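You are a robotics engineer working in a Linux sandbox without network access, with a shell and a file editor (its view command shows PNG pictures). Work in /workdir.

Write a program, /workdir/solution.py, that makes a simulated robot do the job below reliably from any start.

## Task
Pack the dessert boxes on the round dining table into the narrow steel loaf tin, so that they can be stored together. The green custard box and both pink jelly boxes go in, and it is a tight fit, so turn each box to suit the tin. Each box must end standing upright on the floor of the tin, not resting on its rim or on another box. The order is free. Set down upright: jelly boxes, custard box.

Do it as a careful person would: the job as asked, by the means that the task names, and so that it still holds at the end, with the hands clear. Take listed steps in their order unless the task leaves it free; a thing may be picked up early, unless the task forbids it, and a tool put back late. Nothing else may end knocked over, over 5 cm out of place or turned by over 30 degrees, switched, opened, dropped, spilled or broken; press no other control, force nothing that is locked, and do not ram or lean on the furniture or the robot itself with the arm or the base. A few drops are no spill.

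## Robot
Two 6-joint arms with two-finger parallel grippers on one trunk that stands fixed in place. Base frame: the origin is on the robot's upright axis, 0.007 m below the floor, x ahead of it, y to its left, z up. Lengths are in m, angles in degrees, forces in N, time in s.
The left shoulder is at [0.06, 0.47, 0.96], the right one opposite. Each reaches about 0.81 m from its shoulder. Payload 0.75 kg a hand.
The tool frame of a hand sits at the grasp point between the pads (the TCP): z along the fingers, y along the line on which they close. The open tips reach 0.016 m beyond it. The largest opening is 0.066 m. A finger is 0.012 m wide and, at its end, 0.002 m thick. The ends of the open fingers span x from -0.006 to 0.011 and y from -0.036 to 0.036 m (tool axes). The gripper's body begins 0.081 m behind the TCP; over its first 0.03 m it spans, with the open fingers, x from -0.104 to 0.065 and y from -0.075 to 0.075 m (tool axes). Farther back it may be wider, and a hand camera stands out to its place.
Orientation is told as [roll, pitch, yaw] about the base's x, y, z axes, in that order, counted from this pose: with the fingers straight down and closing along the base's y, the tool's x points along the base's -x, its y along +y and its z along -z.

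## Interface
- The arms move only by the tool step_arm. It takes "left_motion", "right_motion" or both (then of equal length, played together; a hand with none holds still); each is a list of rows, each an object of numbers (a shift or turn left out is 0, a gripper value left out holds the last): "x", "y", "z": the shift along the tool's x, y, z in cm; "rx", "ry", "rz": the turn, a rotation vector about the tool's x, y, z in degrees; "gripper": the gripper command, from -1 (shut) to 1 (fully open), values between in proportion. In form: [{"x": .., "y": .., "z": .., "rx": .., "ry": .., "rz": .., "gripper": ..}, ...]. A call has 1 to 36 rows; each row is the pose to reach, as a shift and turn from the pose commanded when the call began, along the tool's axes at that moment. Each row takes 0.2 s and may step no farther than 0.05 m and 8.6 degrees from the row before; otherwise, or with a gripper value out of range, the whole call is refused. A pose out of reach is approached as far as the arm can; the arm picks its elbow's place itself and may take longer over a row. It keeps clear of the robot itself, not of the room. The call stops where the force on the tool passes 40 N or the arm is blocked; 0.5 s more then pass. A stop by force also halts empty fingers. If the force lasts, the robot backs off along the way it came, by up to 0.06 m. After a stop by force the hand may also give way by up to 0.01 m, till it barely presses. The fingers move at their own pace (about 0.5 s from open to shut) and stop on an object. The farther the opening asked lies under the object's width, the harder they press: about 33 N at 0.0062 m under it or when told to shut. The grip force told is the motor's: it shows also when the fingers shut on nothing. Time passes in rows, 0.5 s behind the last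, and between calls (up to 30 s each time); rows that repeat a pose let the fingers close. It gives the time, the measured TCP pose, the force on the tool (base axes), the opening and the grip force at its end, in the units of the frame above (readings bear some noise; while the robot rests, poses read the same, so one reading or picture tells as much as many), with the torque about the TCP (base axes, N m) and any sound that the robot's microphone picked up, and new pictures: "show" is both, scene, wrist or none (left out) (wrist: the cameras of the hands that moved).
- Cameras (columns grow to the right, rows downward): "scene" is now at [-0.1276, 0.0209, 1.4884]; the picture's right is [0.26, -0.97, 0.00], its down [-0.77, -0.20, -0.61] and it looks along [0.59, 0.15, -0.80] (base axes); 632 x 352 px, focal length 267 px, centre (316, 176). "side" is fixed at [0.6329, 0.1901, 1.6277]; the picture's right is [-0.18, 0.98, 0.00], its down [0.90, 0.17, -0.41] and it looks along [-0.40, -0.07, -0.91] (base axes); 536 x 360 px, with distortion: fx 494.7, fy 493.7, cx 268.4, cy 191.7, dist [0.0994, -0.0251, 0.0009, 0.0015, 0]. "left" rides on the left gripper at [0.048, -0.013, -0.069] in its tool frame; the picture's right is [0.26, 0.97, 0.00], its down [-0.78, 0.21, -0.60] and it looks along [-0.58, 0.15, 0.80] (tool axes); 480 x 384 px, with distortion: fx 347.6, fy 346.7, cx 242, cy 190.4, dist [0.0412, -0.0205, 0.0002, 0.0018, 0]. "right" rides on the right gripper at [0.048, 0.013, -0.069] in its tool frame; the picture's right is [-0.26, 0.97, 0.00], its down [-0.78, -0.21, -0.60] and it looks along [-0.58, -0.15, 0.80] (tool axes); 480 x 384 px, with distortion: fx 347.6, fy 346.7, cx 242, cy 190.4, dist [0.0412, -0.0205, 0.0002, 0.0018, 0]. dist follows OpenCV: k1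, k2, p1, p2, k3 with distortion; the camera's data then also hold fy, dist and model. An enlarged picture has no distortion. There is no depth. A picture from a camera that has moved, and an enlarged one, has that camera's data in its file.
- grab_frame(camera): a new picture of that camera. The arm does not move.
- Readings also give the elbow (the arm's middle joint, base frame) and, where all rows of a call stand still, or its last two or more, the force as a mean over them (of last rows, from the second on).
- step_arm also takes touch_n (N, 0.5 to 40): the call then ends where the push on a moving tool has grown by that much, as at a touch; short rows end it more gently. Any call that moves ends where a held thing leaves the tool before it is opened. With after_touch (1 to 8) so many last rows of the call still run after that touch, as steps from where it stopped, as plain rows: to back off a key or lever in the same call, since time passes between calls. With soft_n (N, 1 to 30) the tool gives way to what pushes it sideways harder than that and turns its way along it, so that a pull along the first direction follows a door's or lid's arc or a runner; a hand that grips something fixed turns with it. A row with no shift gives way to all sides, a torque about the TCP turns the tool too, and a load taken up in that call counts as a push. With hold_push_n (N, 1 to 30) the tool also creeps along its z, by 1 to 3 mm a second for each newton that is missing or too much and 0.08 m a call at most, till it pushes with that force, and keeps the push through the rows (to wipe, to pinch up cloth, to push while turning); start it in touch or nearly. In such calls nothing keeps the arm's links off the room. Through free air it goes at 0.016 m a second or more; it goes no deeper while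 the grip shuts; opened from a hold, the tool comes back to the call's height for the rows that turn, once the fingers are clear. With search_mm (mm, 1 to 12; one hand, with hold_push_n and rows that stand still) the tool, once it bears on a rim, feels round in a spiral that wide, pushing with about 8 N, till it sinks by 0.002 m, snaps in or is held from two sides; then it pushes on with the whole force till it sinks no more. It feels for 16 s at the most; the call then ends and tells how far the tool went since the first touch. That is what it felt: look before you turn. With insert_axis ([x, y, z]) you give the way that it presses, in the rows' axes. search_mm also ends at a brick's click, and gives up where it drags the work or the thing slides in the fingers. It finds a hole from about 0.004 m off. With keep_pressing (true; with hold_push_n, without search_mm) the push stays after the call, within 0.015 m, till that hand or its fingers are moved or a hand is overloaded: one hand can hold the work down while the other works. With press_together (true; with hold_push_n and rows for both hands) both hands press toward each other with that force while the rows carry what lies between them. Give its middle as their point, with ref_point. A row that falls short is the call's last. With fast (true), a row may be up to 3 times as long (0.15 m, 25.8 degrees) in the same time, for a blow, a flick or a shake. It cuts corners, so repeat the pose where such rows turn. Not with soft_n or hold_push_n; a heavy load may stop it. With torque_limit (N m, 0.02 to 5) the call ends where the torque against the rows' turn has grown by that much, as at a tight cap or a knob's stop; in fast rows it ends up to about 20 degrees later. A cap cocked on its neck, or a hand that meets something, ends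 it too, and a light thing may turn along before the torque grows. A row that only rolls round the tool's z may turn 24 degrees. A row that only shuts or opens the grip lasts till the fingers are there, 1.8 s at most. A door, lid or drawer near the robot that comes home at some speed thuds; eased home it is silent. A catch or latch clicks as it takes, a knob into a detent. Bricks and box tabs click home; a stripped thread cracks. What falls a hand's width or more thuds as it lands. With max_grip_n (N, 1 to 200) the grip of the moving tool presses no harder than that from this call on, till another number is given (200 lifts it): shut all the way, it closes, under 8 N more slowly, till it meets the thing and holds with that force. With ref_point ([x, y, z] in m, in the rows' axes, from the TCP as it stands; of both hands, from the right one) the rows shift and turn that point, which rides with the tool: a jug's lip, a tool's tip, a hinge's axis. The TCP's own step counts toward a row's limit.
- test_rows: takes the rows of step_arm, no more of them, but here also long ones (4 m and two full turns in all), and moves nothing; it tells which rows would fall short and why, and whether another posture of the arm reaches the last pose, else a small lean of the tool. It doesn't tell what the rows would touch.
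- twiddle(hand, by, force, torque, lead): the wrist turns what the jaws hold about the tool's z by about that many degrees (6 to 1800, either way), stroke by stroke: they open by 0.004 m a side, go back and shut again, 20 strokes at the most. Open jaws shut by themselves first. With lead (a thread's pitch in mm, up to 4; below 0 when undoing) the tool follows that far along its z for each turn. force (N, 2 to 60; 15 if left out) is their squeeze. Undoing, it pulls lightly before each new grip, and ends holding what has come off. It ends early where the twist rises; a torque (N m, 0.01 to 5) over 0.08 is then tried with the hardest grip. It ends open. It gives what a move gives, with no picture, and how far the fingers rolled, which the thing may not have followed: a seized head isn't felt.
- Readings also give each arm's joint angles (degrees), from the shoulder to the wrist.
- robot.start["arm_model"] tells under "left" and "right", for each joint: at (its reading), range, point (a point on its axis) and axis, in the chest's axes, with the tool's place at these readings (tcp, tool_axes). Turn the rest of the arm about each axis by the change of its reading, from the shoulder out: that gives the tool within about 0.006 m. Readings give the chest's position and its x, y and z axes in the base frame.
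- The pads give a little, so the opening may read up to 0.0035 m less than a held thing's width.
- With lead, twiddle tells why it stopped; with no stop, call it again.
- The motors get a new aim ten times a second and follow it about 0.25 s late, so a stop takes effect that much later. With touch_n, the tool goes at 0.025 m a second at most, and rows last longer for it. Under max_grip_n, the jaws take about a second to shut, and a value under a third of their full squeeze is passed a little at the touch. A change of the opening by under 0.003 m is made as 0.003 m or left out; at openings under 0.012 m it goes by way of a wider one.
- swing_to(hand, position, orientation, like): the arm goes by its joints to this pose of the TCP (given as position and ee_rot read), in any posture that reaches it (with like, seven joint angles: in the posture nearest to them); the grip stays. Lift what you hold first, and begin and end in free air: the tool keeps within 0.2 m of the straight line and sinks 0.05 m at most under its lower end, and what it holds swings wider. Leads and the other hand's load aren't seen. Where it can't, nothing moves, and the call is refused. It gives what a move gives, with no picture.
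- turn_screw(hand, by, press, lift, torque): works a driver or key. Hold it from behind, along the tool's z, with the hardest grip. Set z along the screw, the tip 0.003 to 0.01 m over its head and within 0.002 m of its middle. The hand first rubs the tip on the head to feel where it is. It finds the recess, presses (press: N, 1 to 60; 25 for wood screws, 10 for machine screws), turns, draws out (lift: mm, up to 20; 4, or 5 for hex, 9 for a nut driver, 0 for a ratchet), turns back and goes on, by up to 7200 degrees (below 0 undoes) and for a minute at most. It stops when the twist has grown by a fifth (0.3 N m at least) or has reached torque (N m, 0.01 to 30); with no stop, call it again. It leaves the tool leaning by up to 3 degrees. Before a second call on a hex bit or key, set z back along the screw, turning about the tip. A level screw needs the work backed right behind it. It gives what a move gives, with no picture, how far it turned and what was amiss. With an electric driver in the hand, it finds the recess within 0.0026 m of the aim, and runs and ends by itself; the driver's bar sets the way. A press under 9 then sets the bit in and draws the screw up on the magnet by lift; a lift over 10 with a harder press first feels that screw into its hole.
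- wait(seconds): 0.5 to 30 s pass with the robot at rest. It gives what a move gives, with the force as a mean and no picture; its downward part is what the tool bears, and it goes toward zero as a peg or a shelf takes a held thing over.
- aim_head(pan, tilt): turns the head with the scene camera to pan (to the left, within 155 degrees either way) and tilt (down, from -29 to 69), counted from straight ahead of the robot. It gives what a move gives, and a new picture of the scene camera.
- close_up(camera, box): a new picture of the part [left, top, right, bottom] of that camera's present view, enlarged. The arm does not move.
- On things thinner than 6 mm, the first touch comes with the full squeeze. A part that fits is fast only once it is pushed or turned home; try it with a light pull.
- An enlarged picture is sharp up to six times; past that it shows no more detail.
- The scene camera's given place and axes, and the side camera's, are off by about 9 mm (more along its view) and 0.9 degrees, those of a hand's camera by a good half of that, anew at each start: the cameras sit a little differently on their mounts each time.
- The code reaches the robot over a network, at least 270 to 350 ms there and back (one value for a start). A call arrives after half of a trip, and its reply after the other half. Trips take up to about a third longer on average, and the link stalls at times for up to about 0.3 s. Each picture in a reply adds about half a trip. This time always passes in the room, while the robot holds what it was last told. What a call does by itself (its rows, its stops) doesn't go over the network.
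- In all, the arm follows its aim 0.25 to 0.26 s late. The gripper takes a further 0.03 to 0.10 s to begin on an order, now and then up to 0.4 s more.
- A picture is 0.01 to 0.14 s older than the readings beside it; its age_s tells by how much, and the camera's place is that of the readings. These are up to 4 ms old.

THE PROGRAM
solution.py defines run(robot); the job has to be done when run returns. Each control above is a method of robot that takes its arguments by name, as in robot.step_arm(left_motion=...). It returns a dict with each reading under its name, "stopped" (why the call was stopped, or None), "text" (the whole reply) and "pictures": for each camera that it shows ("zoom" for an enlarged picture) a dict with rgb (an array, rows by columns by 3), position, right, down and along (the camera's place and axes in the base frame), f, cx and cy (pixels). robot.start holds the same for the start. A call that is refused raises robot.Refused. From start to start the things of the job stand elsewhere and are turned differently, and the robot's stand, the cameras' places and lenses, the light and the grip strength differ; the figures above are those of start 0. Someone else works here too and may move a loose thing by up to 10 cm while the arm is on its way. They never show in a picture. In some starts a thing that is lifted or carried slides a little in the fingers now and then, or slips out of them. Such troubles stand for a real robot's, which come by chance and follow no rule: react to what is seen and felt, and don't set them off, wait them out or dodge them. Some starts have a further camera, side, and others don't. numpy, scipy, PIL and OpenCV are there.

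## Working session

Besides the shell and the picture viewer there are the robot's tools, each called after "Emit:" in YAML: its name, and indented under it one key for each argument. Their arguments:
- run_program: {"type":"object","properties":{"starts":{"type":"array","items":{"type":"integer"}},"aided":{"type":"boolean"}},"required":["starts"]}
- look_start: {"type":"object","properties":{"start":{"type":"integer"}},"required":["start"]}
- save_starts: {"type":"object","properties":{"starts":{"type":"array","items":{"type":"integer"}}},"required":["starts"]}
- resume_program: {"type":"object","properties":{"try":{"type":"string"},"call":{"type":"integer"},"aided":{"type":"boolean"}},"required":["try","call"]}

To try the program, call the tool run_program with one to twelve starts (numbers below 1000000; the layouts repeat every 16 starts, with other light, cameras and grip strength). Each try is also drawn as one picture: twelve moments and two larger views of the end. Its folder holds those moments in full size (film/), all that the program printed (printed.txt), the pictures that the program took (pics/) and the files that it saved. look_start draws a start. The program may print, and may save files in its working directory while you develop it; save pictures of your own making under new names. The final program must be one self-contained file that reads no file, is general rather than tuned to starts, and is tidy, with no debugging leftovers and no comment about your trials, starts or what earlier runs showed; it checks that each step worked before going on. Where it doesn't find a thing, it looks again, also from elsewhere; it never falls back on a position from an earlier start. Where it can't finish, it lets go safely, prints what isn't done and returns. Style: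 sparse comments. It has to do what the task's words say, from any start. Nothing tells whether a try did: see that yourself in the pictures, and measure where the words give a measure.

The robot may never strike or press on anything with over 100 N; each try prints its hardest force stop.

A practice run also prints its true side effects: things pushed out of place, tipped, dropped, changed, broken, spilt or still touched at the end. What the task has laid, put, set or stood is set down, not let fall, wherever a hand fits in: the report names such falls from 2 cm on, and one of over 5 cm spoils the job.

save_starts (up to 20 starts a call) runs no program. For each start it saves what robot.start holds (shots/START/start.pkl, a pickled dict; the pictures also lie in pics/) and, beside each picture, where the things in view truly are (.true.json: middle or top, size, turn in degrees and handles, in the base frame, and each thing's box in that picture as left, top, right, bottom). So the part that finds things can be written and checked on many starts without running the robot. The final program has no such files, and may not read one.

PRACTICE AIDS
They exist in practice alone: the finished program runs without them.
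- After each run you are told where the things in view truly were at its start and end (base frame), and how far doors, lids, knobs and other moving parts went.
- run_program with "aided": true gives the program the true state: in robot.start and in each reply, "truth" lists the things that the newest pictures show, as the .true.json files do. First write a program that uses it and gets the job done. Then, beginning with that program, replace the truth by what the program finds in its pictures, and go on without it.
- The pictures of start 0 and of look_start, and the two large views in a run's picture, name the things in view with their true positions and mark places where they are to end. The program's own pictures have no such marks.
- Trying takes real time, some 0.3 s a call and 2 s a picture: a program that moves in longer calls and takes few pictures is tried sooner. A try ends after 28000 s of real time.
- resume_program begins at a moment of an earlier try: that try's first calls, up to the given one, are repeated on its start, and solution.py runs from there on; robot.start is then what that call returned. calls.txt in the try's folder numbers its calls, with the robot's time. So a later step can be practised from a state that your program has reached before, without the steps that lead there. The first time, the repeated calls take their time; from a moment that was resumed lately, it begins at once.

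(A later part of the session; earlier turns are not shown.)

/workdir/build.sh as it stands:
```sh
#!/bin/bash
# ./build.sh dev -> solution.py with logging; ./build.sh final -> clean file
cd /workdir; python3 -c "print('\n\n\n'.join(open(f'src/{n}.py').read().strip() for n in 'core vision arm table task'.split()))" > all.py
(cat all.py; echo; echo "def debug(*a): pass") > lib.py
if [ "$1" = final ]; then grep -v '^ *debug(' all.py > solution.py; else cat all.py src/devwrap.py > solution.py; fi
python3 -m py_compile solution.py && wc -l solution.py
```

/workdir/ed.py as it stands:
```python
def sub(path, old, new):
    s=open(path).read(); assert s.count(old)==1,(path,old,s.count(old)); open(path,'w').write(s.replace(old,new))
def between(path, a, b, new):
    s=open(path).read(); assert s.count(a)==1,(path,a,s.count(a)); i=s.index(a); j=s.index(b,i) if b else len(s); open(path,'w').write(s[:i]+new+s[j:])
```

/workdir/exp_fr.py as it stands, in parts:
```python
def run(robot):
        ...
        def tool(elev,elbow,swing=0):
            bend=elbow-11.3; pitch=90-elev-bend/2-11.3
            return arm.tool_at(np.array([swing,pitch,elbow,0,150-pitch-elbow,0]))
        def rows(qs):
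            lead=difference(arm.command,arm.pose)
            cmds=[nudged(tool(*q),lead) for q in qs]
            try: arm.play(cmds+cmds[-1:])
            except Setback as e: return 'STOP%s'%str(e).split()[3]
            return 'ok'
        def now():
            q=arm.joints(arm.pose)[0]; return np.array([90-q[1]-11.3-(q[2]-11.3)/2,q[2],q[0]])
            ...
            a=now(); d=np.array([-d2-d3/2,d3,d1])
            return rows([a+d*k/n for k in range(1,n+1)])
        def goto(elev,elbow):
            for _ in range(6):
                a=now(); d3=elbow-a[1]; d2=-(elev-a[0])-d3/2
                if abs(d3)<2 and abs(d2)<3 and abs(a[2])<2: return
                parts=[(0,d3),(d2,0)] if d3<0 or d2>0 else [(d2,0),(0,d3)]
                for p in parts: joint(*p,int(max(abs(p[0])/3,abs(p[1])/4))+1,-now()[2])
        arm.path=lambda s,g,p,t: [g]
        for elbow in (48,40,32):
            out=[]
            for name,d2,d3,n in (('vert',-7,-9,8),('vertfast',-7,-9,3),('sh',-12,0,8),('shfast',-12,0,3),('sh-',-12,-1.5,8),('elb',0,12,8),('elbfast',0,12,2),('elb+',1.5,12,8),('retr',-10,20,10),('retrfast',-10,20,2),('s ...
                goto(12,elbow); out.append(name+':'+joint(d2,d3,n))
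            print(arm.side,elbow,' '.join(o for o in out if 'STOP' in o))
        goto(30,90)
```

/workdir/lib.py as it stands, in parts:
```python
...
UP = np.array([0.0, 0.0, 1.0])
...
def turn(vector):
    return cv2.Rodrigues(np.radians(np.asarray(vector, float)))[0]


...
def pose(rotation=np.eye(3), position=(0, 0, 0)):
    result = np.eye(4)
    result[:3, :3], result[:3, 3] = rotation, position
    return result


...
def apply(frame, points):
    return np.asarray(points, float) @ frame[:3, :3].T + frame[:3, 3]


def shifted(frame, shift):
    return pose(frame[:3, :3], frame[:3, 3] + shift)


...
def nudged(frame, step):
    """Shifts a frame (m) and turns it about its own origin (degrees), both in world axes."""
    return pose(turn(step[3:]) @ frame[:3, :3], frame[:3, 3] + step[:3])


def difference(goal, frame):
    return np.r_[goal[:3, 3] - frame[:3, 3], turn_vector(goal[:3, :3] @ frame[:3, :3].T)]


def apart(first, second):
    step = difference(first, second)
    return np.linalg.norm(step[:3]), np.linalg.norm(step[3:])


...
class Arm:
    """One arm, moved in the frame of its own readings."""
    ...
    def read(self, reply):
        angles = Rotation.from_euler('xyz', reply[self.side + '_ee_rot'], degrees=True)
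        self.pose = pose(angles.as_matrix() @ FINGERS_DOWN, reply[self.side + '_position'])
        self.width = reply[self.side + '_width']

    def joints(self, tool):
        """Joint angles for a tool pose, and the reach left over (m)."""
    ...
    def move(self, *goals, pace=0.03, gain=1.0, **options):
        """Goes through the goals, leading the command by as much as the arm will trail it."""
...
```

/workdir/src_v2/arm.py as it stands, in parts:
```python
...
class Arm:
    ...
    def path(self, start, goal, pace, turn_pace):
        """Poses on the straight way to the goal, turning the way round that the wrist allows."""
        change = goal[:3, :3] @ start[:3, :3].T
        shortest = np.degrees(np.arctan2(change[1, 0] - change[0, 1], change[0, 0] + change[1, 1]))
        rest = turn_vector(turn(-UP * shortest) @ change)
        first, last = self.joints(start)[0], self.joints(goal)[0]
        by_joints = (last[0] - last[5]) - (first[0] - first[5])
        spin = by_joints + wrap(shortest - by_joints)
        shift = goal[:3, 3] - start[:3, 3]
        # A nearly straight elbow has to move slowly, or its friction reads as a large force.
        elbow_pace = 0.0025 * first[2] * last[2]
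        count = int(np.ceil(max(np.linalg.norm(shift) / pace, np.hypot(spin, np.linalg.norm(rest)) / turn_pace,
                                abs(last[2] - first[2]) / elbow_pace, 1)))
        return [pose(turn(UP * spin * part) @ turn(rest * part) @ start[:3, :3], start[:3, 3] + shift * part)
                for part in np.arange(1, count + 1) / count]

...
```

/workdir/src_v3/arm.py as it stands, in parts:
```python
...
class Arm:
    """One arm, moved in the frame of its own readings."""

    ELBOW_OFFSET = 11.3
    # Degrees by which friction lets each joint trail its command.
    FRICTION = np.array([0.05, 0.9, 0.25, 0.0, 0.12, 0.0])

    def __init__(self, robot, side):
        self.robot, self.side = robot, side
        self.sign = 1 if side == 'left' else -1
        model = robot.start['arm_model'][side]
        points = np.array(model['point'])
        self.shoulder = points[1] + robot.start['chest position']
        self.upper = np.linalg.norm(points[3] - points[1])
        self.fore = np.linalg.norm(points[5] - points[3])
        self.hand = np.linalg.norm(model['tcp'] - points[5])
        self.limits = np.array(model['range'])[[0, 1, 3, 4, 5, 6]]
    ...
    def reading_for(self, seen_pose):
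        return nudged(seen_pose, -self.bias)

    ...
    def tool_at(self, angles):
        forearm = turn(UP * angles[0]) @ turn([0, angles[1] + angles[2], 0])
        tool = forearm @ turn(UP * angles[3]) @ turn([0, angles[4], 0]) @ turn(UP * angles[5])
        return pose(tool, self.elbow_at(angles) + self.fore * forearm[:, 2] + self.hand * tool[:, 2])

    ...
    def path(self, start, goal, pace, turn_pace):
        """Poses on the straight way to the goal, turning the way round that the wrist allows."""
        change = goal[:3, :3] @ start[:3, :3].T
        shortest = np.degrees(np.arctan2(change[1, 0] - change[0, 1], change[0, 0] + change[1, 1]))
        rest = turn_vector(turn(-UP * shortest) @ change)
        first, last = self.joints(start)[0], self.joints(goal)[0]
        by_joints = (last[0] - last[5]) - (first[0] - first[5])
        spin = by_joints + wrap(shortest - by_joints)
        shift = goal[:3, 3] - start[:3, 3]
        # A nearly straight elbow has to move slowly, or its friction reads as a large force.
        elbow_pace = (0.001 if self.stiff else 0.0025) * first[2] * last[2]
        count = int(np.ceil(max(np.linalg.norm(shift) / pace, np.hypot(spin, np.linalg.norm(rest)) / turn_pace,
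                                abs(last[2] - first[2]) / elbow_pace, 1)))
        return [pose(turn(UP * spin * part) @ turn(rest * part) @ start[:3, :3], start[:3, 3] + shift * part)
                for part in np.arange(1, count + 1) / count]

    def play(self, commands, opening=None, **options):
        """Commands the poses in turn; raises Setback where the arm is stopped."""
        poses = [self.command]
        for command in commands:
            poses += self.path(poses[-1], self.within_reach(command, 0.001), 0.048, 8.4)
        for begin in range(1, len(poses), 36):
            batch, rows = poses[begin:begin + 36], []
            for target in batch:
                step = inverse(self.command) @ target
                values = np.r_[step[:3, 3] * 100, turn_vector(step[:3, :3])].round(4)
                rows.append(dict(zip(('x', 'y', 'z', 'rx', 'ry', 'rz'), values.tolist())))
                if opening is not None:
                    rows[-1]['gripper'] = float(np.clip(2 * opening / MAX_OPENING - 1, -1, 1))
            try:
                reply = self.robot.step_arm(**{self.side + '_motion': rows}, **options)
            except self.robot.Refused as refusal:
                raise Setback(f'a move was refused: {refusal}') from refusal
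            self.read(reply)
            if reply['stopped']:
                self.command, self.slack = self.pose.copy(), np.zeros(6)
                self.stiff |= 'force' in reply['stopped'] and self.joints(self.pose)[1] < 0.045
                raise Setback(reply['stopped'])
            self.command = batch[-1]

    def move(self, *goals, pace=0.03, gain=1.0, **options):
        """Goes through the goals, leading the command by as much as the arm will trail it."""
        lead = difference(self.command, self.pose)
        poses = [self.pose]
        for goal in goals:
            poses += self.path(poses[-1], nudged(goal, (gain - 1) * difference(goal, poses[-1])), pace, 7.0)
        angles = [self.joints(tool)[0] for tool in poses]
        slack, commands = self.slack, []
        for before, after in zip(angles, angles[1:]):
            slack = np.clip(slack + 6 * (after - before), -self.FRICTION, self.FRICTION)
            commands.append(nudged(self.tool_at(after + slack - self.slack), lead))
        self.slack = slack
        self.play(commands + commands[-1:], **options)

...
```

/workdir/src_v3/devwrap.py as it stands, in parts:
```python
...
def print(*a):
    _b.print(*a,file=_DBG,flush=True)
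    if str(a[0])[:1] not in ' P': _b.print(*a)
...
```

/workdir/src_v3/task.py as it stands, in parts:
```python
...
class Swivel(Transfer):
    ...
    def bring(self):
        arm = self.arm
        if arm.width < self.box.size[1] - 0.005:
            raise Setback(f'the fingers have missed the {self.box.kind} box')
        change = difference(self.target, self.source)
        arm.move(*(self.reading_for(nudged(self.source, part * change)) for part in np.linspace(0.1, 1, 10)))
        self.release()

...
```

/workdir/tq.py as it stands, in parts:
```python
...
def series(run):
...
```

Emit:
run_program:
  starts: [1011,90909,78,30]
  aided: true

```text
start 1011: the program ran to its end; ended at 357 s after 1040 calls; force stops 0; side effects: none; picture: runs/023_start1011/film.png
truly, at the start (base frame, m): jelly powder box middle [0.475, 0.153, 0.804], turned 0.0 degrees; loaf tin top [0.424, -0.067, 0.763], turned 0.0 degrees; jelly powder box middle [0.474, -0.287, 0.804], turned 0.0 degrees; custard powder box middle [0.555, -0.008, 0.824], turned -90.0 degrees; loaf tin middle [0.424, -0.067, 0.794], turned 0.0 degrees
truly, at the end (base frame, m): jelly powder box middle [0.475, 0.153, 0.804], turned 0.0 degrees; loaf tin top [0.424, -0.067, 0.763], turned 0.0 degrees; jelly powder box middle [0.474, -0.287, 0.804], turned 0.0 degrees; custard powder box middle [0.555, -0.008, 0.824], turned -90.0 degrees
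left 48 vert:STOPrefused: vertfast:STOPrefused: sh:STOPrefused: shfast:STOPrefused: sh-:STOPrefused: elb:STOPrefused: elbfast:STOPrefused: elb+:STOPrefused: retr:STOPrefused: retrfast:STOPrefused: shdown:STOPrefused: elbup:STOPrefused: ext:STOPrefused:
left 40 vert:STOPrefused: vertfast:STOPrefused: sh:STOPrefused: shfast:STOPrefused: sh-:STOPrefused: elb:STOPrefused: elbfast:STOPrefused: elb+:STOPrefused: retr:STOPrefused: retrfast:STOPrefused: shdown:STOPrefused: elbup:STOPrefused: ext:STOPrefused:
left 32 vert:STOPrefused: vertfast:STOPrefused: sh:STOPrefused: shfast:STOPrefused: sh-:STOPrefused: elb:STOPrefused: elbfast:STOPrefused: elb+:STOPrefused: retr:STOPrefused: retrfast:STOPrefused: shdown:STOPrefused: elbup:STOPrefused: ext:STOPrefused:
right 48 vert:STOPrefused: vertfast:STOPrefused: sh:STOPrefused: shfast:STOPrefused: sh-:STOPrefused: elb:STOPrefused: elbfast:STOPrefused: elb+:STOPrefused: retr:STOPrefused: retrfast:STOPrefused: shdown:STOPrefused: elbup:STOPrefused: ext:STOPrefused:
right 40 vert:STOPrefused: vertfast:STOPrefused: sh:STOPrefused: shfast:STOPrefused: sh-:STOPrefused: elb:STOPrefused: elbfast:STOPrefused: elb+:STOPrefused: retr:STOPrefused: retrfast:STOPrefused: shdown:STOPrefused: elbup:STOPrefused: ext:STOPrefused:
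right 32 vert:STOPrefused: vertfast:STOPrefused: sh:STOPrefused: shfast:STOPrefused: sh-:STOPrefused: elb:STOPrefused: elbfast:STOPrefused: elb+:STOPrefused: retr:STOPrefused: retrfast:STOPrefused: shdown:STOPrefused: elbup:STOPrefused: ext:STOPrefused:

start 90909: the program ran to its end; ended at 359 s after 1040 calls; force stops 0; side effects: none; picture: runs/023_start90909/film.png
truly, at the start (base frame, m): jelly powder box middle [0.423, 0.349, 0.788], turned 5.0 degrees; loaf tin top [0.39, 0.126, 0.747], turned 5.0 degrees; jelly powder box middle [0.457, -0.09, 0.788], turned 5.0 degrees; custard powder box middle [0.515, 0.196, 0.808], turned -85.0 degrees; loaf tin middle [0.39, 0.126, 0.778], turned 5.0 degrees; kitchen timer dial middle [0.705, -0.05, 0.791], turned to 0.0 degrees (shut 0.0, open 355.0); kitchen timer middle [0.705, -0.05, 0.761], turned -85.0 degrees
truly, at the end (base frame, m): jelly powder box middle [0.423, 0.349, 0.788], turned 5.0 degrees; loaf tin top [0.39, 0.126, 0.747], turned 5.0 degrees; jelly powder box middle [0.457, -0.09, 0.788], turned 5.0 degrees; custard powder box middle [0.515, 0.196, 0.808], turned -85.0 degrees
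truly, parts that move: kitchen timer dial turns from 0 (shut) to 355 (open) degrees: 0 at the start, 0 to 0 on the way, 0 at the end
left 48 vert:STOPrefused: vertfast:STOPrefused: sh:STOPrefused: shfast:STOPrefused: sh-:STOPrefused: elb:STOPrefused: elbfast:STOPrefused: elb+:STOPrefused: retr:STOPrefused: retrfast:STOPrefused: shdown:STOPrefused: elbup:STOPrefused: ext:STOPrefused:
left 40 vert:STOPrefused: vertfast:STOPrefused: sh:STOPrefused: shfast:STOPrefused: sh-:STOPrefused: elb:STOPrefused: elbfast:STOPrefused: elb+:STOPrefused: retr:STOPrefused: retrfast:STOPrefused: shdown:STOPrefused: elbup:STOPrefused: ext:STOPrefused:
left 32 vert:STOPrefused: vertfast:STOPrefused: sh:STOPrefused: shfast:STOPrefused: sh-:STOPrefused: elb:STOPrefused: elbfast:STOPrefused: elb+:STOPrefused: retr:STOPrefused: retrfast:STOPrefused: shdown:STOPrefused: elbup:STOPrefused: ext:STOPrefused:
right 48 vert:STOPrefused: vertfast:STOPrefused: sh:STOPrefused: shfast:STOPrefused: sh-:STOPrefused: elb:STOPrefused: elbfast:STOPrefused: elb+:STOPrefused: retr:STOPrefused: retrfast:STOPrefused: shdown:STOPrefused: elbup:STOPrefused: ext:STOPrefused:
right 40 vert:STOPrefused: vertfast:STOPrefused: sh:STOPrefused: shfast:STOPrefused: sh-:STOPrefused: elb:STOPrefused: elbfast:STOPrefused: elb+:STOPrefused: retr:STOPrefused: retrfast:STOPrefused: shdown:STOPrefused: elbup:STOPrefused: ext:STOPrefused:
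right 32 vert:STOPrefused: vertfast:STOPrefused: sh:STOPrefused: shfast:STOPrefused: sh-:STOPrefused: elb:STOPrefused: elbfast:STOPrefused: elb+:STOPrefused: retr:STOPrefused: retrfast:STOPrefused: shdown:STOPrefused: elbup:STOPrefused: ext:STOPrefused:

start 78: the program ran to its end; ended at 345 s after 1040 calls; force stops 0; side effects: none; picture: runs/023_start78/film.png
truly, at the start (base frame, m): jelly powder box middle [0.566, 0.239, 0.804], turned -3.0 degrees; loaf tin top [0.504, 0.022, 0.763], turned -3.0 degrees; jelly powder box middle [0.543, -0.2, 0.804], turned -3.0 degrees; custard powder box middle [0.637, 0.076, 0.824], turned -93.0 degrees; loaf tin middle [0.504, 0.022, 0.794], turned -3.0 degrees
truly, at the end (base frame, m): jelly powder box middle [0.566, 0.239, 0.804], turned -3.0 degrees; loaf tin top [0.504, 0.022, 0.763], turned -3.0 degrees; jelly powder box middle [0.543, -0.2, 0.804], turned -3.0 degrees; custard powder box middle [0.637, 0.076, 0.824], turned -93.0 degrees
left 48 vert:STOPrefused: vertfast:STOPrefused: sh:STOPrefused: shfast:STOPrefused: sh-:STOPrefused: elb:STOPrefused: elbfast:STOPrefused: elb+:STOPrefused: retr:STOPrefused: retrfast:STOPrefused: shdown:STOPrefused: elbup:STOPrefused: ext:STOPrefused:
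left 40 vert:STOPrefused: vertfast:STOPrefused: sh:STOPrefused: shfast:STOPrefused: sh-:STOPrefused: elb:STOPrefused: elbfast:STOPrefused: elb+:STOPrefused: retr:STOPrefused: retrfast:STOPrefused: shdown:STOPrefused: elbup:STOPrefused: ext:STOPrefused:
left 32 vert:STOPrefused: vertfast:STOPrefused: sh:STOPrefused: shfast:STOPrefused: sh-:STOPrefused: elb:STOPrefused: elbfast:STOPrefused: elb+:STOPrefused: retr:STOPrefused: retrfast:STOPrefused: shdown:STOPrefused: elbup:STOPrefused: ext:STOPrefused:
right 48 vert:STOPrefused: vertfast:STOPrefused: sh:STOPrefused: shfast:STOPrefused: sh-:STOPrefused: elb:STOPrefused: elbfast:STOPrefused: elb+:STOPrefused: retr:STOPrefused: retrfast:STOPrefused: shdown:STOPrefused: elbup:STOPrefused: ext:STOPrefused:
right 40 vert:STOPrefused: vertfast:STOPrefused: sh:STOPrefused: shfast:STOPrefused: sh-:STOPrefused: elb:STOPrefused: elbfast:STOPrefused: elb+:STOPrefused: retr:STOPrefused: retrfast:STOPrefused: shdown:STOPrefused: elbup:STOPrefused: ext:STOPrefused:
right 32 vert:STOPrefused: vertfast:STOPrefused: sh:STOPrefused: shfast:STOPrefused: sh-:STOPrefused: elb:STOPrefused: elbfast:STOPrefused: elb+:STOPrefused: retr:STOPrefused: retrfast:STOPrefused: shdown:STOPrefused: elbup:STOPrefused: ext:STOPrefused:

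start 30: the program ran to its end; ended at 375 s after 1040 calls; force stops 0; side effects: none; picture: runs/023_start30/film.png
truly, at the start (base frame, m): jelly powder box middle [0.566, 0.24, 0.804], turned -3.0 degrees; loaf tin top [0.504, 0.022, 0.763], turned -3.0 degrees; jelly powder box middle [0.543, -0.2, 0.804], turned -3.0 degrees; custard powder box middle [0.637, 0.076, 0.824], turned -93.0 degrees; loaf tin middle [0.504, 0.022, 0.794], turned -3.0 degrees
truly, at the end (base frame, m): jelly powder box middle [0.566, 0.24, 0.804], turned -3.0 degrees; loaf tin top [0.504, 0.022, 0.763], turned -3.0 degrees; jelly powder box middle [0.543, -0.2, 0.804], turned -3.0 degrees; custard powder box middle [0.637, 0.076, 0.824], turned -93.0 degrees
left 48 vert:STOPrefused: vertfast:STOPrefused: sh:STOPrefused: shfast:STOPrefused: sh-:STOPrefused: elb:STOPrefused: elbfast:STOPrefused: elb+:STOPrefused: retr:STOPrefused: retrfast:STOPrefused: shdown:STOPrefused: elbup:STOPrefused: ext:STOPrefused:
left 40 vert:STOPrefused: vertfast:STOPrefused: sh:STOPrefused: shfast:STOPrefused: sh-:STOPrefused: elb:STOPrefused: elbfast:STOPrefused: elb+:STOPrefused: retr:STOPrefused: retrfast:STOPrefused: shdown:STOPrefused: elbup:STOPrefused: ext:STOPrefused:
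left 32 vert:STOPrefused: vertfast:STOPrefused: sh:STOPrefused: shfast:STOPrefused: sh-:STOPrefused: elb:STOPrefused: elbfast:STOPrefused: elb+:STOPrefused: retr:STOPrefused: retrfast:STOPrefused: shdown:STOPrefused: elbup:STOPrefused: ext:STOPrefused:
right 48 vert:STOPrefused: vertfast:STOPrefused: sh:STOPrefused: shfast:STOPrefused: sh-:STOPrefused: elb:STOPrefused: elbfast:STOPrefused: elb+:STOPrefused: retr:STOPrefused: retrfast:STOPrefused: shdown:STOPrefused: elbup:STOPrefused: ext:STOPrefused:
right 40 vert:STOPrefused: vertfast:STOPrefused: sh:STOPrefused: shfast:STOPrefused: sh-:STOPrefused: elb:STOPrefused: elbfast:STOPrefused: elb+:STOPrefused: retr:STOPrefused: retrfast:STOPrefused: shdown:STOPrefused: elbup:STOPrefused: ext:STOPrefused:
right 32 vert:STOPrefused: vertfast:STOPrefused: sh:STOPrefused: shfast:STOPrefused: sh-:STOPrefused: elb:STOPrefused: elbfast:STOPrefused: elb+:STOPrefused: retr:STOPrefused: retrfast:STOPrefused: shdown:STOPrefused: elbup:STOPrefused: ext:STOPrefused:
```

```bash
cd /workdir && python - <<'E'
from ed import sub
sub('exp_fr.py',"        arm.path=lambda s,g,p,t: [g]\n","""        arm.move(tool(30,90))
        def path(s,g,p,t):
            d,a=apart(g,s); n=int(max(d/p,a/t))+1
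            return [nudged(s,difference(g,s)*k/n) for k in range(1,n+1)]
        arm.path=path
""")
sub('exp_fr.py',"except Setback as e: return","except Setback as e:\n                assert 'refused' not in str(e), e\n                return")
E
(cat lib.py; cat exp_fr.py) > solution.py
```

```text
(no output)
```

Emit:
run_program:
  starts: [1011,90909,78,30]
  aided: true

```text
start 1011: the program ran to its end; ended at 529 s after 304 calls; force stops 23, the hardest at 40 N; side effects: none; picture: runs/024_start1011/film.png
truly, at the start (base frame, m): jelly powder box middle [0.475, 0.153, 0.804], turned 0.0 degrees; loaf tin top [0.424, -0.067, 0.763], turned 0.0 degrees; jelly powder box middle [0.474, -0.287, 0.804], turned 0.0 degrees; custard powder box middle [0.555, -0.008, 0.824], turned -90.0 degrees; loaf tin middle [0.424, -0.067, 0.794], turned 0.0 degrees
truly, at the end (base frame, m): jelly powder box middle [0.475, 0.153, 0.804], turned 0.0 degrees; loaf tin top [0.424, -0.067, 0.763], turned 0.0 degrees; jelly powder box middle [0.474, -0.287, 0.804], turned 0.0 degrees; custard powder box middle [0.555, -0.008, 0.824], turned -90.0 degrees; kitchen timer dial middle [0.724, -0.268, 0.807], turned to 0.0 degrees (shut 0.0, open 355.0); kitchen timer middle [0.724, -0.268, 0.776], turned -90.0 degrees
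truly, parts that move: kitchen timer dial turns from 0 (shut) to 355 (open) degrees: 0 at the start, 0 to 0 on the way, 0 at the end
left 48 
left 40 
left 32 retr:STOP4
right 48 
right 40 sh:STOP4 retr:STOP4
right 32 shfast:STOP3 retr:STOP3 retrfast:STOP3

start 90909: the program ran to its end; ended at 546 s after 310 calls; force stops 10, the hardest at 40 N; side effects: none; picture: runs/024_start90909/film.png
truly, at the start (base frame, m): jelly powder box middle [0.423, 0.349, 0.788], turned 5.0 degrees; loaf tin top [0.39, 0.126, 0.747], turned 5.0 degrees; jelly powder box middle [0.457, -0.09, 0.788], turned 5.0 degrees; custard powder box middle [0.515, 0.196, 0.808], turned -85.0 degrees; loaf tin middle [0.39, 0.126, 0.778], turned 5.0 degrees; kitchen timer dial middle [0.705, -0.05, 0.791], turned to 0.0 degrees (shut 0.0, open 355.0); kitchen timer middle [0.705, -0.05, 0.761], turned -85.0 degrees
truly, at the end (base frame, m): jelly powder box middle [0.423, 0.349, 0.788], turned 5.0 degrees; loaf tin top [0.39, 0.126, 0.747], turned 5.0 degrees; jelly powder box middle [0.457, -0.09, 0.788], turned 5.0 degrees; custard powder box middle [0.515, 0.196, 0.808], turned -85.0 degrees
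truly, parts that move: kitchen timer dial turns from 0 (shut) to 355 (open) degrees: 0 at the start, 0 to 0 on the way, 0 at the end
left 48 
left 40 
left 32 sh:STOP4 retr:STOP4
right 48 
right 40 
right 32

start 78: the program ran to its end; ended at 568 s after 326 calls; force stops 1, the hardest at 40 N; side effects: none; picture: runs/024_start78/film.png
truly, at the start (base frame, m): jelly powder box middle [0.566, 0.239, 0.804], turned -3.0 degrees; loaf tin top [0.504, 0.022, 0.763], turned -3.0 degrees; jelly powder box middle [0.543, -0.2, 0.804], turned -3.0 degrees; custard powder box middle [0.637, 0.076, 0.824], turned -93.0 degrees; loaf tin middle [0.504, 0.022, 0.794], turned -3.0 degrees
truly, at the end (base frame, m): jelly powder box middle [0.566, 0.239, 0.804], turned -3.0 degrees; loaf tin top [0.504, 0.022, 0.763], turned -3.0 degrees; jelly powder box middle [0.543, -0.2, 0.804], turned -3.0 degrees; custard powder box middle [0.637, 0.076, 0.824], turned -93.0 degrees; kitchen timer dial middle [0.794, -0.193, 0.807], turned to 0.0 degrees (shut 0.0, open 355.0); kitchen timer middle [0.794, -0.193, 0.776], turned -93.0 degrees
truly, parts that move: kitchen timer dial turns from 0 (shut) to 355 (open) degrees: 0 at the start, 0 to 0 on the way, 0 at the end
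left 48 
left 40 
left 32 
right 48 
right 40 
right 32

start 30: the program ran to its end; ended at 560 s after 316 calls; force stops 0; side effects: none; picture: runs/024_start30/film.png
truly, at the start (base frame, m): jelly powder box middle [0.566, 0.24, 0.804], turned -3.0 degrees; loaf tin top [0.504, 0.022, 0.763], turned -3.0 degrees; jelly powder box middle [0.543, -0.2, 0.804], turned -3.0 degrees; custard powder box middle [0.637, 0.076, 0.824], turned -93.0 degrees; loaf tin middle [0.504, 0.022, 0.794], turned -3.0 degrees
truly, at the end (base frame, m): jelly powder box middle [0.566, 0.24, 0.804], turned -3.0 degrees; loaf tin top [0.504, 0.022, 0.763], turned -3.0 degrees; jelly powder box middle [0.543, -0.2, 0.804], turned -3.0 degrees; custard powder box middle [0.637, 0.076, 0.824], turned -93.0 degrees; kitchen timer dial middle [0.794, -0.193, 0.807], turned to 0.0 degrees (shut 0.0, open 355.0); kitchen timer middle [0.794, -0.193, 0.776], turned -93.0 degrees
truly, parts that move: kitchen timer dial turns from 0 (shut) to 355 (open) degrees: 0 at the start, 0 to 0 on the way, 0 at the end
left 48 
left 40 
left 32 
right 48 
right 40 
right 32
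```

```bash
cd /workdir && cat > rows.py <<'E'
import sys,pickle
from lib import *
np.set_printoptions(precision=2,suppress=True,linewidth=190)
class R: pass
run=sys.argv[1]; want=list(map(int,sys.argv[2:]))
L=[x for x in pickle.load(open(f'runs/{run}/log.pkl','rb')) if x[0]!='note']
r=R(); r.start=L[0][2]; A={s:Arm(r,s) for s in('left','right')}
for i,(n,k,rep) in enumerate(L):
    for s,a in A.items():
        if n=='step_arm' and s+'_motion' in k:
            C=[a.command]+[a.command@pose(turn([w['rx'],w['ry'],w['rz']]),np.array([w['x'],w['y'],w['z']])/100) for w in k[s+'_motion']]
            q0=a.joints(a.pose)[0]; a.command=C[-1]; a.read(rep)
            if rep['stopped']: a.command=a.pose.copy()
            if i in want:
                Q=np.array([a.joints(c)[0] for c in C])[:14]
                print(i,(rep['stopped'] or '')[:17],q0[1:3],'->',a.joints(a.pose)[0][1:3]); print('  ',Q[:,1]); print('  ',Q[:,2])
E
python rows.py 022_start1011 139 143 198 199 250 252 257 312 313; python rows.py 022_start90909 131 132 152 153; python tq.py 022_start1011 385 430
```

```text
139 stopped in row 7  [60.16 46.62] -> [59.68 42.78]
   [60.08 56.99 55.82 54.77 53.84 53.05 52.41 51.93 51.66 51.66]
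   [47.03 46.79 46.33 45.63 44.7  43.52 42.05 40.26 38.08 38.08]
143 stopped in row 2  [59.36 42.06] -> [58.52 42.61]
   [57.13 56.51 56.51]
   [40.19 41.17 41.17]
198  [57.96 51.25] -> [52.86 41.15]
   [54.47 53.37 52.34 51.42 50.62 49.94 49.41 49.04 48.86 48.86]
   [52.99 51.86 51.1  50.13 48.94 47.52 45.83 43.84 41.49 41.49]
199 stopped in row 2  [52.86 41.15] -> [51.28 41.95]
   [48.86 47.02 47.02]
   [41.49 43.6  43.6 ]
250 stopped in row 8  [59.59 47.74] -> [58.44 43.44]
   [60.23 57.29 56.07 54.96 53.96 53.09 52.35 51.76 51.53 51.35 51.35]
   [48.   47.99 47.63 47.06 46.27 45.25 43.97 42.4  41.5  40.51 40.51]
252 stopped in row 5  [58.44 43.44] -> [58.72 47.22]
   [58.44 57.33 56.96 56.64 56.08 56.08]
   [43.44 43.03 44.38 45.65 47.54 47.54]
257 stopped in row 4  [57.42 45.13] -> [57.15 46.35]
   [55.05 55.15 54.8  54.5  54.5 ]
   [44.76 44.9  46.2  47.42 47.42]
313 stopped in row 2  [53.34 38.57] -> [53.01 38.92]
   [50.72 50.87 49.91 49.   48.13 47.3  46.28 45.31 44.38 43.04 41.77 40.55 39.37 38.24]
   [38.47 39.06 40.78 42.41 43.96 45.43 47.33 49.13 50.86 53.31 55.64 57.85 59.97 62.  ]
131  [56.03 47.36] -> [54.22 34.37]
   [53.71 52.96 52.3  51.76 51.37 51.14 51.11 51.33 51.33]
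   [48.06 46.49 45.25 43.77 42.03 39.99 37.56 34.66 34.66]
132 stopped in row 2  [54.22 34.37] -> [52.93 35.48]
   [51.33 49.43 49.43]
   [34.66 37.77 37.77]
152 stopped in row 3  [59.51 28.81] -> [58.55 29.67]
   [57.   56.56 56.14 55.74 55.34 54.59 53.87 53.18 52.5  51.84 51.21 50.58 49.97 48.8 ]
   [29.38 30.17 30.92 31.65 32.35 33.43 34.45 35.41 36.34 37.22 38.06 38.88 39.66 41.14]
153 stopped in row 6  [58.55 29.67] -> [57.62 31.27]
   [58.55 57.65 56.79 55.96 55.44 54.92 54.42 53.7  52.99 52.31 51.65 51.   50.37 49.14]
   [29.67 30.69 31.63 32.5  33.28 34.04 34.76 35.81 36.8  37.75 38.66 39.54 40.38 41.98]
385 l 9 q [50.4  47.01] moved [-7.13 -4.58] dcmd [-9.82 -6.96] err [-1.89 -1.93] tau [ 0.   -6.26 -3.21] F12 
386 l 5 q [50.19 41.69] moved [-0.21 -5.32] dcmd [ 0.54 -4.24] err [-1.13 -0.85] tau [ 0.06 -3.69 -1.72] F6 
387 l 3 q [50.3  43.64] moved [0.11 1.95] dcmd [0.44 2.28] err [-0.81 -0.51] tau [-0.83 -3.76 -0.06] F24 
389 l 15 q [36.2  67.92] moved [-14.1   24.28] dcmd [-15.16  24.23] err [-1.87 -0.56] tau [-0.73 -7.09  0.06] F29 
390 l 2 q [36.08 68.07] moved [-0.13  0.16] dcmd [-0.31  0.07] err [-2.05 -0.64] tau [ 0.48 -5.94 -1.49] F15 
391 l 2 q [35.75 68.1 ] moved [-0.33  0.03] dcmd [-0.16 -0.33] err [-1.87 -1.  ] tau [ 0.31 -5.95 -1.12] F17 
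394 l 2 q [35.71 65.69] moved [-0.04 -2.42] dcmd [ 2.22 -2.37] err [ 0.38 -0.96] tau [-0.11  0.05 -2.92] F22 
395 l 2 q [35.68 66.07] moved [-0.03  0.38] dcmd [0.52 0.7 ] err [ 0.93 -0.64] tau [-0.14  0.76 -0.55] F7 
396 l 2 q [36.12 65.84] moved [ 0.44 -0.23] dcmd [ 0.4  -0.65] err [ 0.89 -1.06] tau [-0.21  1.1  -2.78] F25 
397 l 2 q [36.12 65.85] moved [-0.    0.01] dcmd [0.09 0.14] err [ 0.99 -0.93] tau [ 0.39  1.44 -0.68] F10 
400 l 3 q [36.93 66.83] moved [0.81 0.97] dcmd [0.59 1.68] err [ 0.77 -0.22] tau [0.52 1.28 1.32] F6 
401 l 3 q [37.47 67.71] moved [0.54 0.88] dcmd [0.47 1.38] err [0.7  0.27] tau [0.26 0.72 0.7 ] F4 
402 l 3 q [38.18 69.13] moved [0.71 1.42] dcmd [0.68 1.45] err [0.67 0.3 ] tau [-0.21  1.39  1.12] F5 
403 l 3 q [39.03 70.02] moved [0.86 0.89] dcmd [0.76 0.92] err [0.58 0.33] tau [0.19 0.89 0.91] F5 
404 l 3 q [39.53 71.15] moved [0.49 1.13] dcmd [0.76 0.82] err [0.85 0.02] tau [-0.37  0.8   0.4 ] F2 
405 l 3 q [40.78 71.35] moved [1.25 0.2 ] dcmd [1.19 0.36] err [0.78 0.18] tau [-0.32  1.45  1.34] F6 
407 l 3 q [41.72 71.4 ] moved [0.95 0.04] dcmd [ 1.01 -0.63] err [ 0.84 -0.5 ] tau [ 0.39  1.35 -1.22] F13 
408 l 3 q [42.61 71.43] moved [0.89 0.03] dcmd [0.84 0.73] err [0.8 0.2] tau [0.2  0.95 0.82] F3 
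409 l 3 q [43.53 71.7 ] moved [0.92 0.27] dcmd [0.78 0.52] err [0.66 0.45] tau [0.47 1.75 1.34] F5 
411 l 2 q [43.83 71.81] moved [0.29 0.11] dcmd [0.24 0.07] err [0.6 0.4] tau [0.29 1.55 1.21] F5 
412 l 2 q [44.03 72.08] moved [0.2  0.26] dcmd [0.24 0.07] err [0.64 0.21] tau [0.04 1.37 1.27] F6 
413 l 2 q [44.16 72.14] moved [0.13 0.07] dcmd [0.24 0.06] err [0.75 0.2 ] tau [0.32 1.51 1.3 ] F5 
414 l 2 q [44.46 72.09] moved [ 0.3  -0.05] dcmd [0.25 0.06] err [0.7 0.3] tau [0.4  1.37 1.23] F5 
415 l 2 q [44.73 72.04] moved [ 0.27 -0.06] dcmd [0.25 0.05] err [0.68 0.41] tau [-0.1   1.08  1.01] F5 
416 l 2 q [44.81 72.05] moved [0.08 0.01] dcmd [0.25 0.05] err [0.85 0.45] tau [0.15 2.1  1.03] F5 
417 l 2 q [44.99 71.93] moved [ 0.18 -0.12] dcmd [0.25 0.04] err [0.92 0.61] tau [0.77 2.94 1.01] F6 
418 l 2 q [45.05 71.99] moved [0.05 0.06] dcmd [0.26 0.04] err [1.12 0.59] tau [-0.37  4.23  0.41] F13 
419 l 1 q [45.04 71.88] moved [-0.01 -0.11] dcmd [-1.06 -0.19] err [0.07 0.51] tau [0.84 0.22 1.55] F9 
420 l 1 q [44.94 72.41] moved [-0.1   0.53] dcmd [0. 0.] err [ 0.17 -0.02] tau [ 0.02 -0.52  1.34] F11 
421 l 3 q [43.5  71.86] moved [-1.43 -0.55] dcmd [-3.27 -0.87] err [-1.66 -0.34] tau [ 0.38 -4.4  -2.35] F9 
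422 l 4 q [40.05 69.42] moved [-3.45 -2.44] dcmd [-3.42 -2.71] err [-1.63 -0.61] tau [ 0.02 -4.15 -2.31] F9 
423 l 19 q [-26.93 112.44] moved [-66.98  43.02] dcmd [-65.35  43.37] err [ 0.   -0.26] tau [ 0.23 -2.28  2.05] F15 
424 l 1 q [-27.1  112.44] moved [-0.18 -0.01] dcmd [0. 0.] err [ 0.18 -0.26] tau [ 0.25 -1.95  1.44] F12 
```

```bash
cd /workdir && ls -d runs/*/log.pkl | cut -d/ -f2 | cut -d_ -f1 | uniq -c | tr '\n' ' '; cat > f3.py <<'E'
import glob,sys
from tq import *
for run in sorted(sum((glob.glob(f'runs/{p}_*/log.pkl') for p in sys.argv[1:]),[])):
    run=run.split('/')[1]; D=list(series(run)); out=[]
    for s in ('left','right'):
        d=[x for x in D if x['s']==s]
        T=np.array([x['tau'][1:3] for x in d]); F=np.array([np.hypot(*x['F'][:2]) for x in d]); k=F.argmax()
        stops=[x['i'] for x in d if x['stop'] and 'force' in x['stop']]
        warn=[x['i'] for x,f in zip(d,F) if f>28]
        out.append('%s F%2.0f@%2.0f minq %2.0f sh %4.1f..%3.1f el %4.1f..%3.1f warn %s stop %s'%(s[0],F[k],d[k]['q'][2],min(x['q'][2] for x in d),*np.percentile(T[:,0],[5,80]),*np.percentile(T[:,1],[5,85]),warn[:1],stops[:1]))
    print(run,' | '.join(out))
E
python f3.py 013 014 018 019 022 2>&1 | tail -45
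```

```text
      1 002       2 003      12 004       3 005      12 006      12 007      12 008       6 009      12 010       3 011       6 015       3 017       5 018       2 022 018_start217 l F39@35 minq 25 sh -5.2..2.3 el -2.2..1.4 warn [88] stop [] | r F23@66 minq 65 sh -4.6..2.3 el -2.3..1.7 warn [] stop []
018_start30 l F39@45 minq 43 sh -4.6..2.0 el -2.3..1.6 warn [128] stop [] | r F30@52 minq 51 sh -4.5..1.9 el -1.7..1.4 warn [95] stop []
018_start542 l F32@52 minq 44 sh -4.9..1.9 el -2.5..1.6 warn [36] stop [] | r F31@48 minq 46 sh -4.5..2.1 el -2.1..1.3 warn [99] stop []
018_start78 l F37@45 minq 41 sh -4.6..2.0 el -2.4..1.7 warn [123] stop [] | r F28@53 minq 52 sh -4.5..2.0 el -1.9..1.4 warn [] stop []
018_start87 l F31@34 minq 23 sh -5.5..2.1 el -2.4..1.4 warn [190] stop [] | r F28@52 minq 52 sh -4.3..2.0 el -2.4..1.7 warn [160] stop []
022_start1011 l F34@43 minq 40 sh -5.9..2.5 el -2.8..1.4 warn [85] stop [139] | r F39@45 minq 39 sh -5.5..2.0 el -2.4..1.6 warn [179] stop [199]
022_start90909 l F34@44 minq 27 sh -4.7..2.2 el -2.6..1.7 warn [112] stop [132] | r F29@57 minq 52 sh -4.6..2.3 el -2.4..1.6 warn [68] stop []
```

```bash
cd /workdir && python f3.py 008 010 011 015 017 2>&1 | tail -45
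```

```text
008_start36 l F26@72 minq 62 sh -4.0..1.9 el -2.6..1.7 warn [] stop [] | r F35@50 minq 44 sh -4.9..2.1 el -2.4..1.9 warn [87] stop []
008_start38 l F29@44 minq 44 sh -4.6..2.0 el -2.4..1.6 warn [174] stop [] | r F23@66 minq 66 sh -4.0..1.9 el -2.2..1.6 warn [] stop []
008_start43 l F24@73 minq 49 sh -3.7..1.7 el -2.6..1.7 warn [] stop [] | r F36@43 minq 38 sh -5.1..2.3 el -2.4..1.6 warn [83] stop []
008_start44 l F29@59 minq 45 sh -4.1..1.8 el -2.4..1.7 warn [139] stop [] | r F32@54 minq 51 sh -4.4..2.0 el -2.4..1.6 warn [27] stop []
008_start50 l F33@51 minq 39 sh -4.8..2.0 el -2.3..1.7 warn [147] stop [] | r F24@63 minq 63 sh -3.7..2.0 el -2.4..1.6 warn [] stop []
008_start51 l F32@42 minq 42 sh -5.7..2.0 el -3.0..1.7 warn [124] stop [] | r F33@58 minq 55 sh -4.8..2.3 el -2.7..2.0 warn [85] stop []
008_start52 l F25@73 minq 61 sh -3.7..1.9 el -2.7..1.7 warn [] stop [] | r F37@45 minq 41 sh -4.6..2.0 el -2.4..1.6 warn [90] stop []
008_start54 l F30@56 minq 41 sh -5.5..1.8 el -2.7..1.5 warn [35] stop [] | r F31@55 minq 49 sh -4.9..2.1 el -2.2..1.5 warn [96] stop []
008_start55 l F22@70 minq 61 sh -4.4..1.7 el -2.4..1.4 warn [] stop [] | r F38@38 minq 33 sh -4.3..1.9 el -2.4..1.8 warn [85] stop []
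008_start56 l F34@45 minq 41 sh -5.1..2.3 el -2.5..1.6 warn [143] stop [] | r F33@56 minq 50 sh -4.6..2.1 el -2.7..1.5 warn [68] stop []
008_start58 l F38@47 minq 42 sh -4.8..2.1 el -2.7..1.9 warn [154] stop [174] | r F15@99 minq 67 sh -3.7..2.0 el -2.0..1.4 warn [] stop []
008_start59 l F27@61 minq 45 sh -4.9..1.8 el -2.6..1.6 warn [] stop [] | r F31@40 minq 40 sh -4.7..2.3 el -2.5..1.4 warn [144] stop []
010_start80 l F26@66 minq 46 sh -5.0..2.0 el -2.2..1.4 warn [] stop [] | r F30@54 minq 49 sh -4.7..1.8 el -2.7..1.7 warn [67] stop []
010_start81 l F38@49 minq 46 sh -4.5..2.0 el -2.6..1.9 warn [85] stop [] | r F33@45 minq 41 sh -4.7..2.4 el -2.4..1.6 warn [141] stop []
010_start83 l F27@53 minq 53 sh -4.7..2.0 el -2.5..1.6 warn [] stop [] | r F31@61 minq 58 sh -4.6..2.1 el -2.7..1.9 warn [91] stop []
010_start84 l F21@74 minq 61 sh -3.9..1.8 el -2.5..1.7 warn [] stop [] | r F36@47 minq 43 sh -4.3..2.2 el -2.5..1.6 warn [96] stop []
010_start85 l F39@39 minq 38 sh -4.8..2.0 el -2.9..1.9 warn [131] stop [] | r F33@47 minq 47 sh -4.7..2.3 el -2.7..1.9 warn [62] stop []
010_start86 l F26@68 minq 52 sh -5.4..1.9 el -2.6..1.7 warn [] stop [] | r F22@65 minq 65 sh -4.0..2.1 el -2.1..1.5 warn [] stop []
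010_start88 l F34@52 minq 51 sh -4.7..2.4 el -2.1..1.6 warn [185] stop [] | r F31@48 minq 48 sh -4.2..2.1 el -2.6..1.7 warn [61] stop []
010_start89 l F35@48 minq 45 sh -4.6..2.0 el -2.3..1.4 warn [213] stop [] | r F38@43 minq 38 sh -4.8..2.3 el -2.2..1.6 warn [170] stop []
010_start91 l F24@73 minq 50 sh -5.3..1.6 el -2.4..1.6 warn [] stop [] | r F37@38 minq 37 sh -4.7..2.2 el -2.2..1.5 warn [118] stop []
010_start92 l F24@72 minq 60 sh -3.3..1.6 el -2.6..1.7 warn [] stop [] | r F33@51 minq 48 sh -4.3..1.9 el -2.4..1.7 warn [104] stop []
010_start93 l F35@48 minq 41 sh -4.9..2.0 el -2.6..1.8 warn [114] stop [] | r F27@55 minq 52 sh -4.9..2.0 el -2.4..1.6 warn [] stop []
010_start95 l F29@57 minq 50 sh -5.2..1.6 el -2.2..1.5 warn [136] stop [] | r F36@45 minq 38 sh -5.1..2.3 el -2.1..1.4 warn [80] stop []
011_start78 l F28@60 minq 58 sh -4.4..1.9 el -2.4..1.8 warn [50] stop [] | r F24@53 minq 53 sh -4.3..2.1 el -2.1..1.6 warn [] stop []
011_start87 l F31@33 minq 31 sh -4.4..2.2 el -2.2..1.3 warn [191] stop [] | r F29@51 minq 50 sh -4.1..1.9 el -2.4..1.9 warn [156] stop []
011_start90 l F35@53 minq 51 sh -5.7..1.9 el -2.7..1.8 warn [151] stop [] | r F23@67 minq 66 sh -4.1..1.9 el -2.1..1.4 warn [] stop []
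015_start212 l F38@48 minq 14 sh -5.1..2.0 el -2.5..1.6 warn [92] stop [] | r F27@72 minq 65 sh -4.6..2.1 el -2.3..1.8 warn [] stop []
015_start217 l F38@46 minq 21 sh -5.5..2.2 el -2.1..1.4 warn [97] stop [] | r F23@66 minq 65 sh -4.4..2.3 el -1.7..1.7 warn [] stop []
015_start220 l F38@39 minq 34 sh -5.5..1.9 el -2.2..1.5 warn [83] stop [] | r F27@67 minq 63 sh -4.4..1.9 el -2.5..2.0 warn [] stop []
015_start30 l F39@30 minq 21 sh -5.4..2.1 el -2.4..1.7 warn [36] stop [171] | r F30@50 minq 49 sh -4.4..1.9 el -2.0..1.4 warn [89] stop []
015_start33 l F35@49 minq 47 sh -4.8..2.0 el -2.7..1.8 warn [32] stop [] | r F35@46 minq 41 sh -4.7..2.4 el -2.0..1.6 warn [111] stop []
015_start78 l F34@24 minq 19 sh -4.0..2.5 el -1.8..1.8 warn [34] stop [] | r F20@82 minq 52 sh -4.2..1.7 el -2.0..1.3 warn [] stop []
017_start212 l F29@52 minq 48 sh -4.4..2.1 el -2.5..1.7 warn [119] stop [] | r F27@69 minq 63 sh -4.5..2.0 el -2.5..1.9 warn [] stop []
017_start30 l F33@49 minq 14 sh -4.7..1.9 el -2.6..1.6 warn [129] stop [155] | r F28@49 minq 48 sh -4.4..1.9 el -1.9..1.4 warn [96] stop []
017_start78 l F37@49 minq 14 sh -5.4..1.9 el -2.3..1.6 warn [124] stop [] | r F31@53 minq 52 sh -4.3..2.1 el -2.1..1.4 warn [91] stop []
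```

```bash
cd /workdir && python - <<'E'
from ed import sub
sub('src/arm.py',"""    FRICTION = np.array([0.05, 0.9, 0.25, 0.0, 0.12, 0.0])
""","""    FRICTION = np.array([0.05, 0.9, 0.25, 0.0, 0.12, 0.0])
    # Below this elbow angle, the joints' friction can read as a force large enough to stop the arm.
    NEARLY_STRAIGHT = 56
""")
sub('src/arm.py',"""        # A nearly straight elbow has to move slowly, or its friction reads as a large force.
        elbow_pace = (0.001 if self.stiff else 0.0025) * first[2] * last[2]
""","""        elbow_pace = 0.0025 * first[2] * last[2]
""")
sub('src/arm.py',"""    def play(self, commands""","""    def bent(self, tool, shoulder_and_elbow):
        \"\"\"The pose, shifted so that these two joints stand at the given angles.\"\"\"
        angles = self.joints(tool)[0]
        angles[1:3] = shoulder_and_elbow
        return shifted(tool, apply(self.tool_at(angles), UP * -self.hand) - apply(tool, UP * -self.hand))

    def arched(self, start, way):
        \"\"\"The way, arched so that shoulder and elbow rise and then sink together: their friction cancels out.\"\"\"
        first = self.joints(start)[0][1:3]
        angles = [self.joints(tool)[0][1:3] for tool in way]
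        end = next((index for index, (_, elbow) in enumerate(angles) if elbow > self.NEARLY_STRAIGHT), len(way) - 1)
        rise, bend = (angles[end] - first) * [-1, 1]
        if first[1] > self.NEARLY_STRAIGHT or rise < 0.3:
            return way
        top = angles[end] - np.array([0.12, 1]) * max(bend + 0.6 + 0.1 * rise, 0)
        steps = np.vstack([np.linspace(low, high, int(np.abs(high - low).max() / 2) + 2)
                           for low, high in ((first - [0, 0.6], top), (top, angles[end]))])
        tools = [nudged(start, part * difference(way[end], start)) for part in np.linspace(0, 1, len(steps))]
        return list(map(self.bent, tools, steps)) + way[end + 1:]

    def play(self, commands""")
sub('src/arm.py',"self.joints(self.pose)[1] < 0.045","self.joints(self.pose)[0][2] < self.NEARLY_STRAIGHT")
sub('src/arm.py',"def move(self, *goals, pace=0.03, gain=1.0, **options):","def move(self, *goals, pace=0.03, gain=1.0, straight=False, **options):")
sub('src/arm.py',"""            poses += self.path(poses[-1], nudged(goal, (gain - 1) * difference(goal, poses[-1])), pace, 7.0)
""","""            way = self.path(poses[-1], nudged(goal, (gain - 1) * difference(goal, poses[-1])), pace, 7.0)
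            poses += self.arched(poses[-1], way) if self.stiff and not straight else way
""")
sub('src/task.py',"""        arm.move(*(self.reading_for(nudged(self.source, part * change)) for part in np.linspace(0.1, 1, 10)))
""","""        frames = [nudged(self.source, part * change) for part in np.linspace(0.1, 1, 10)]
        arm.move(*map(self.reading_for, frames), straight=True)
""")
E
./build.sh dev
```

```text
1420 solution.py
```

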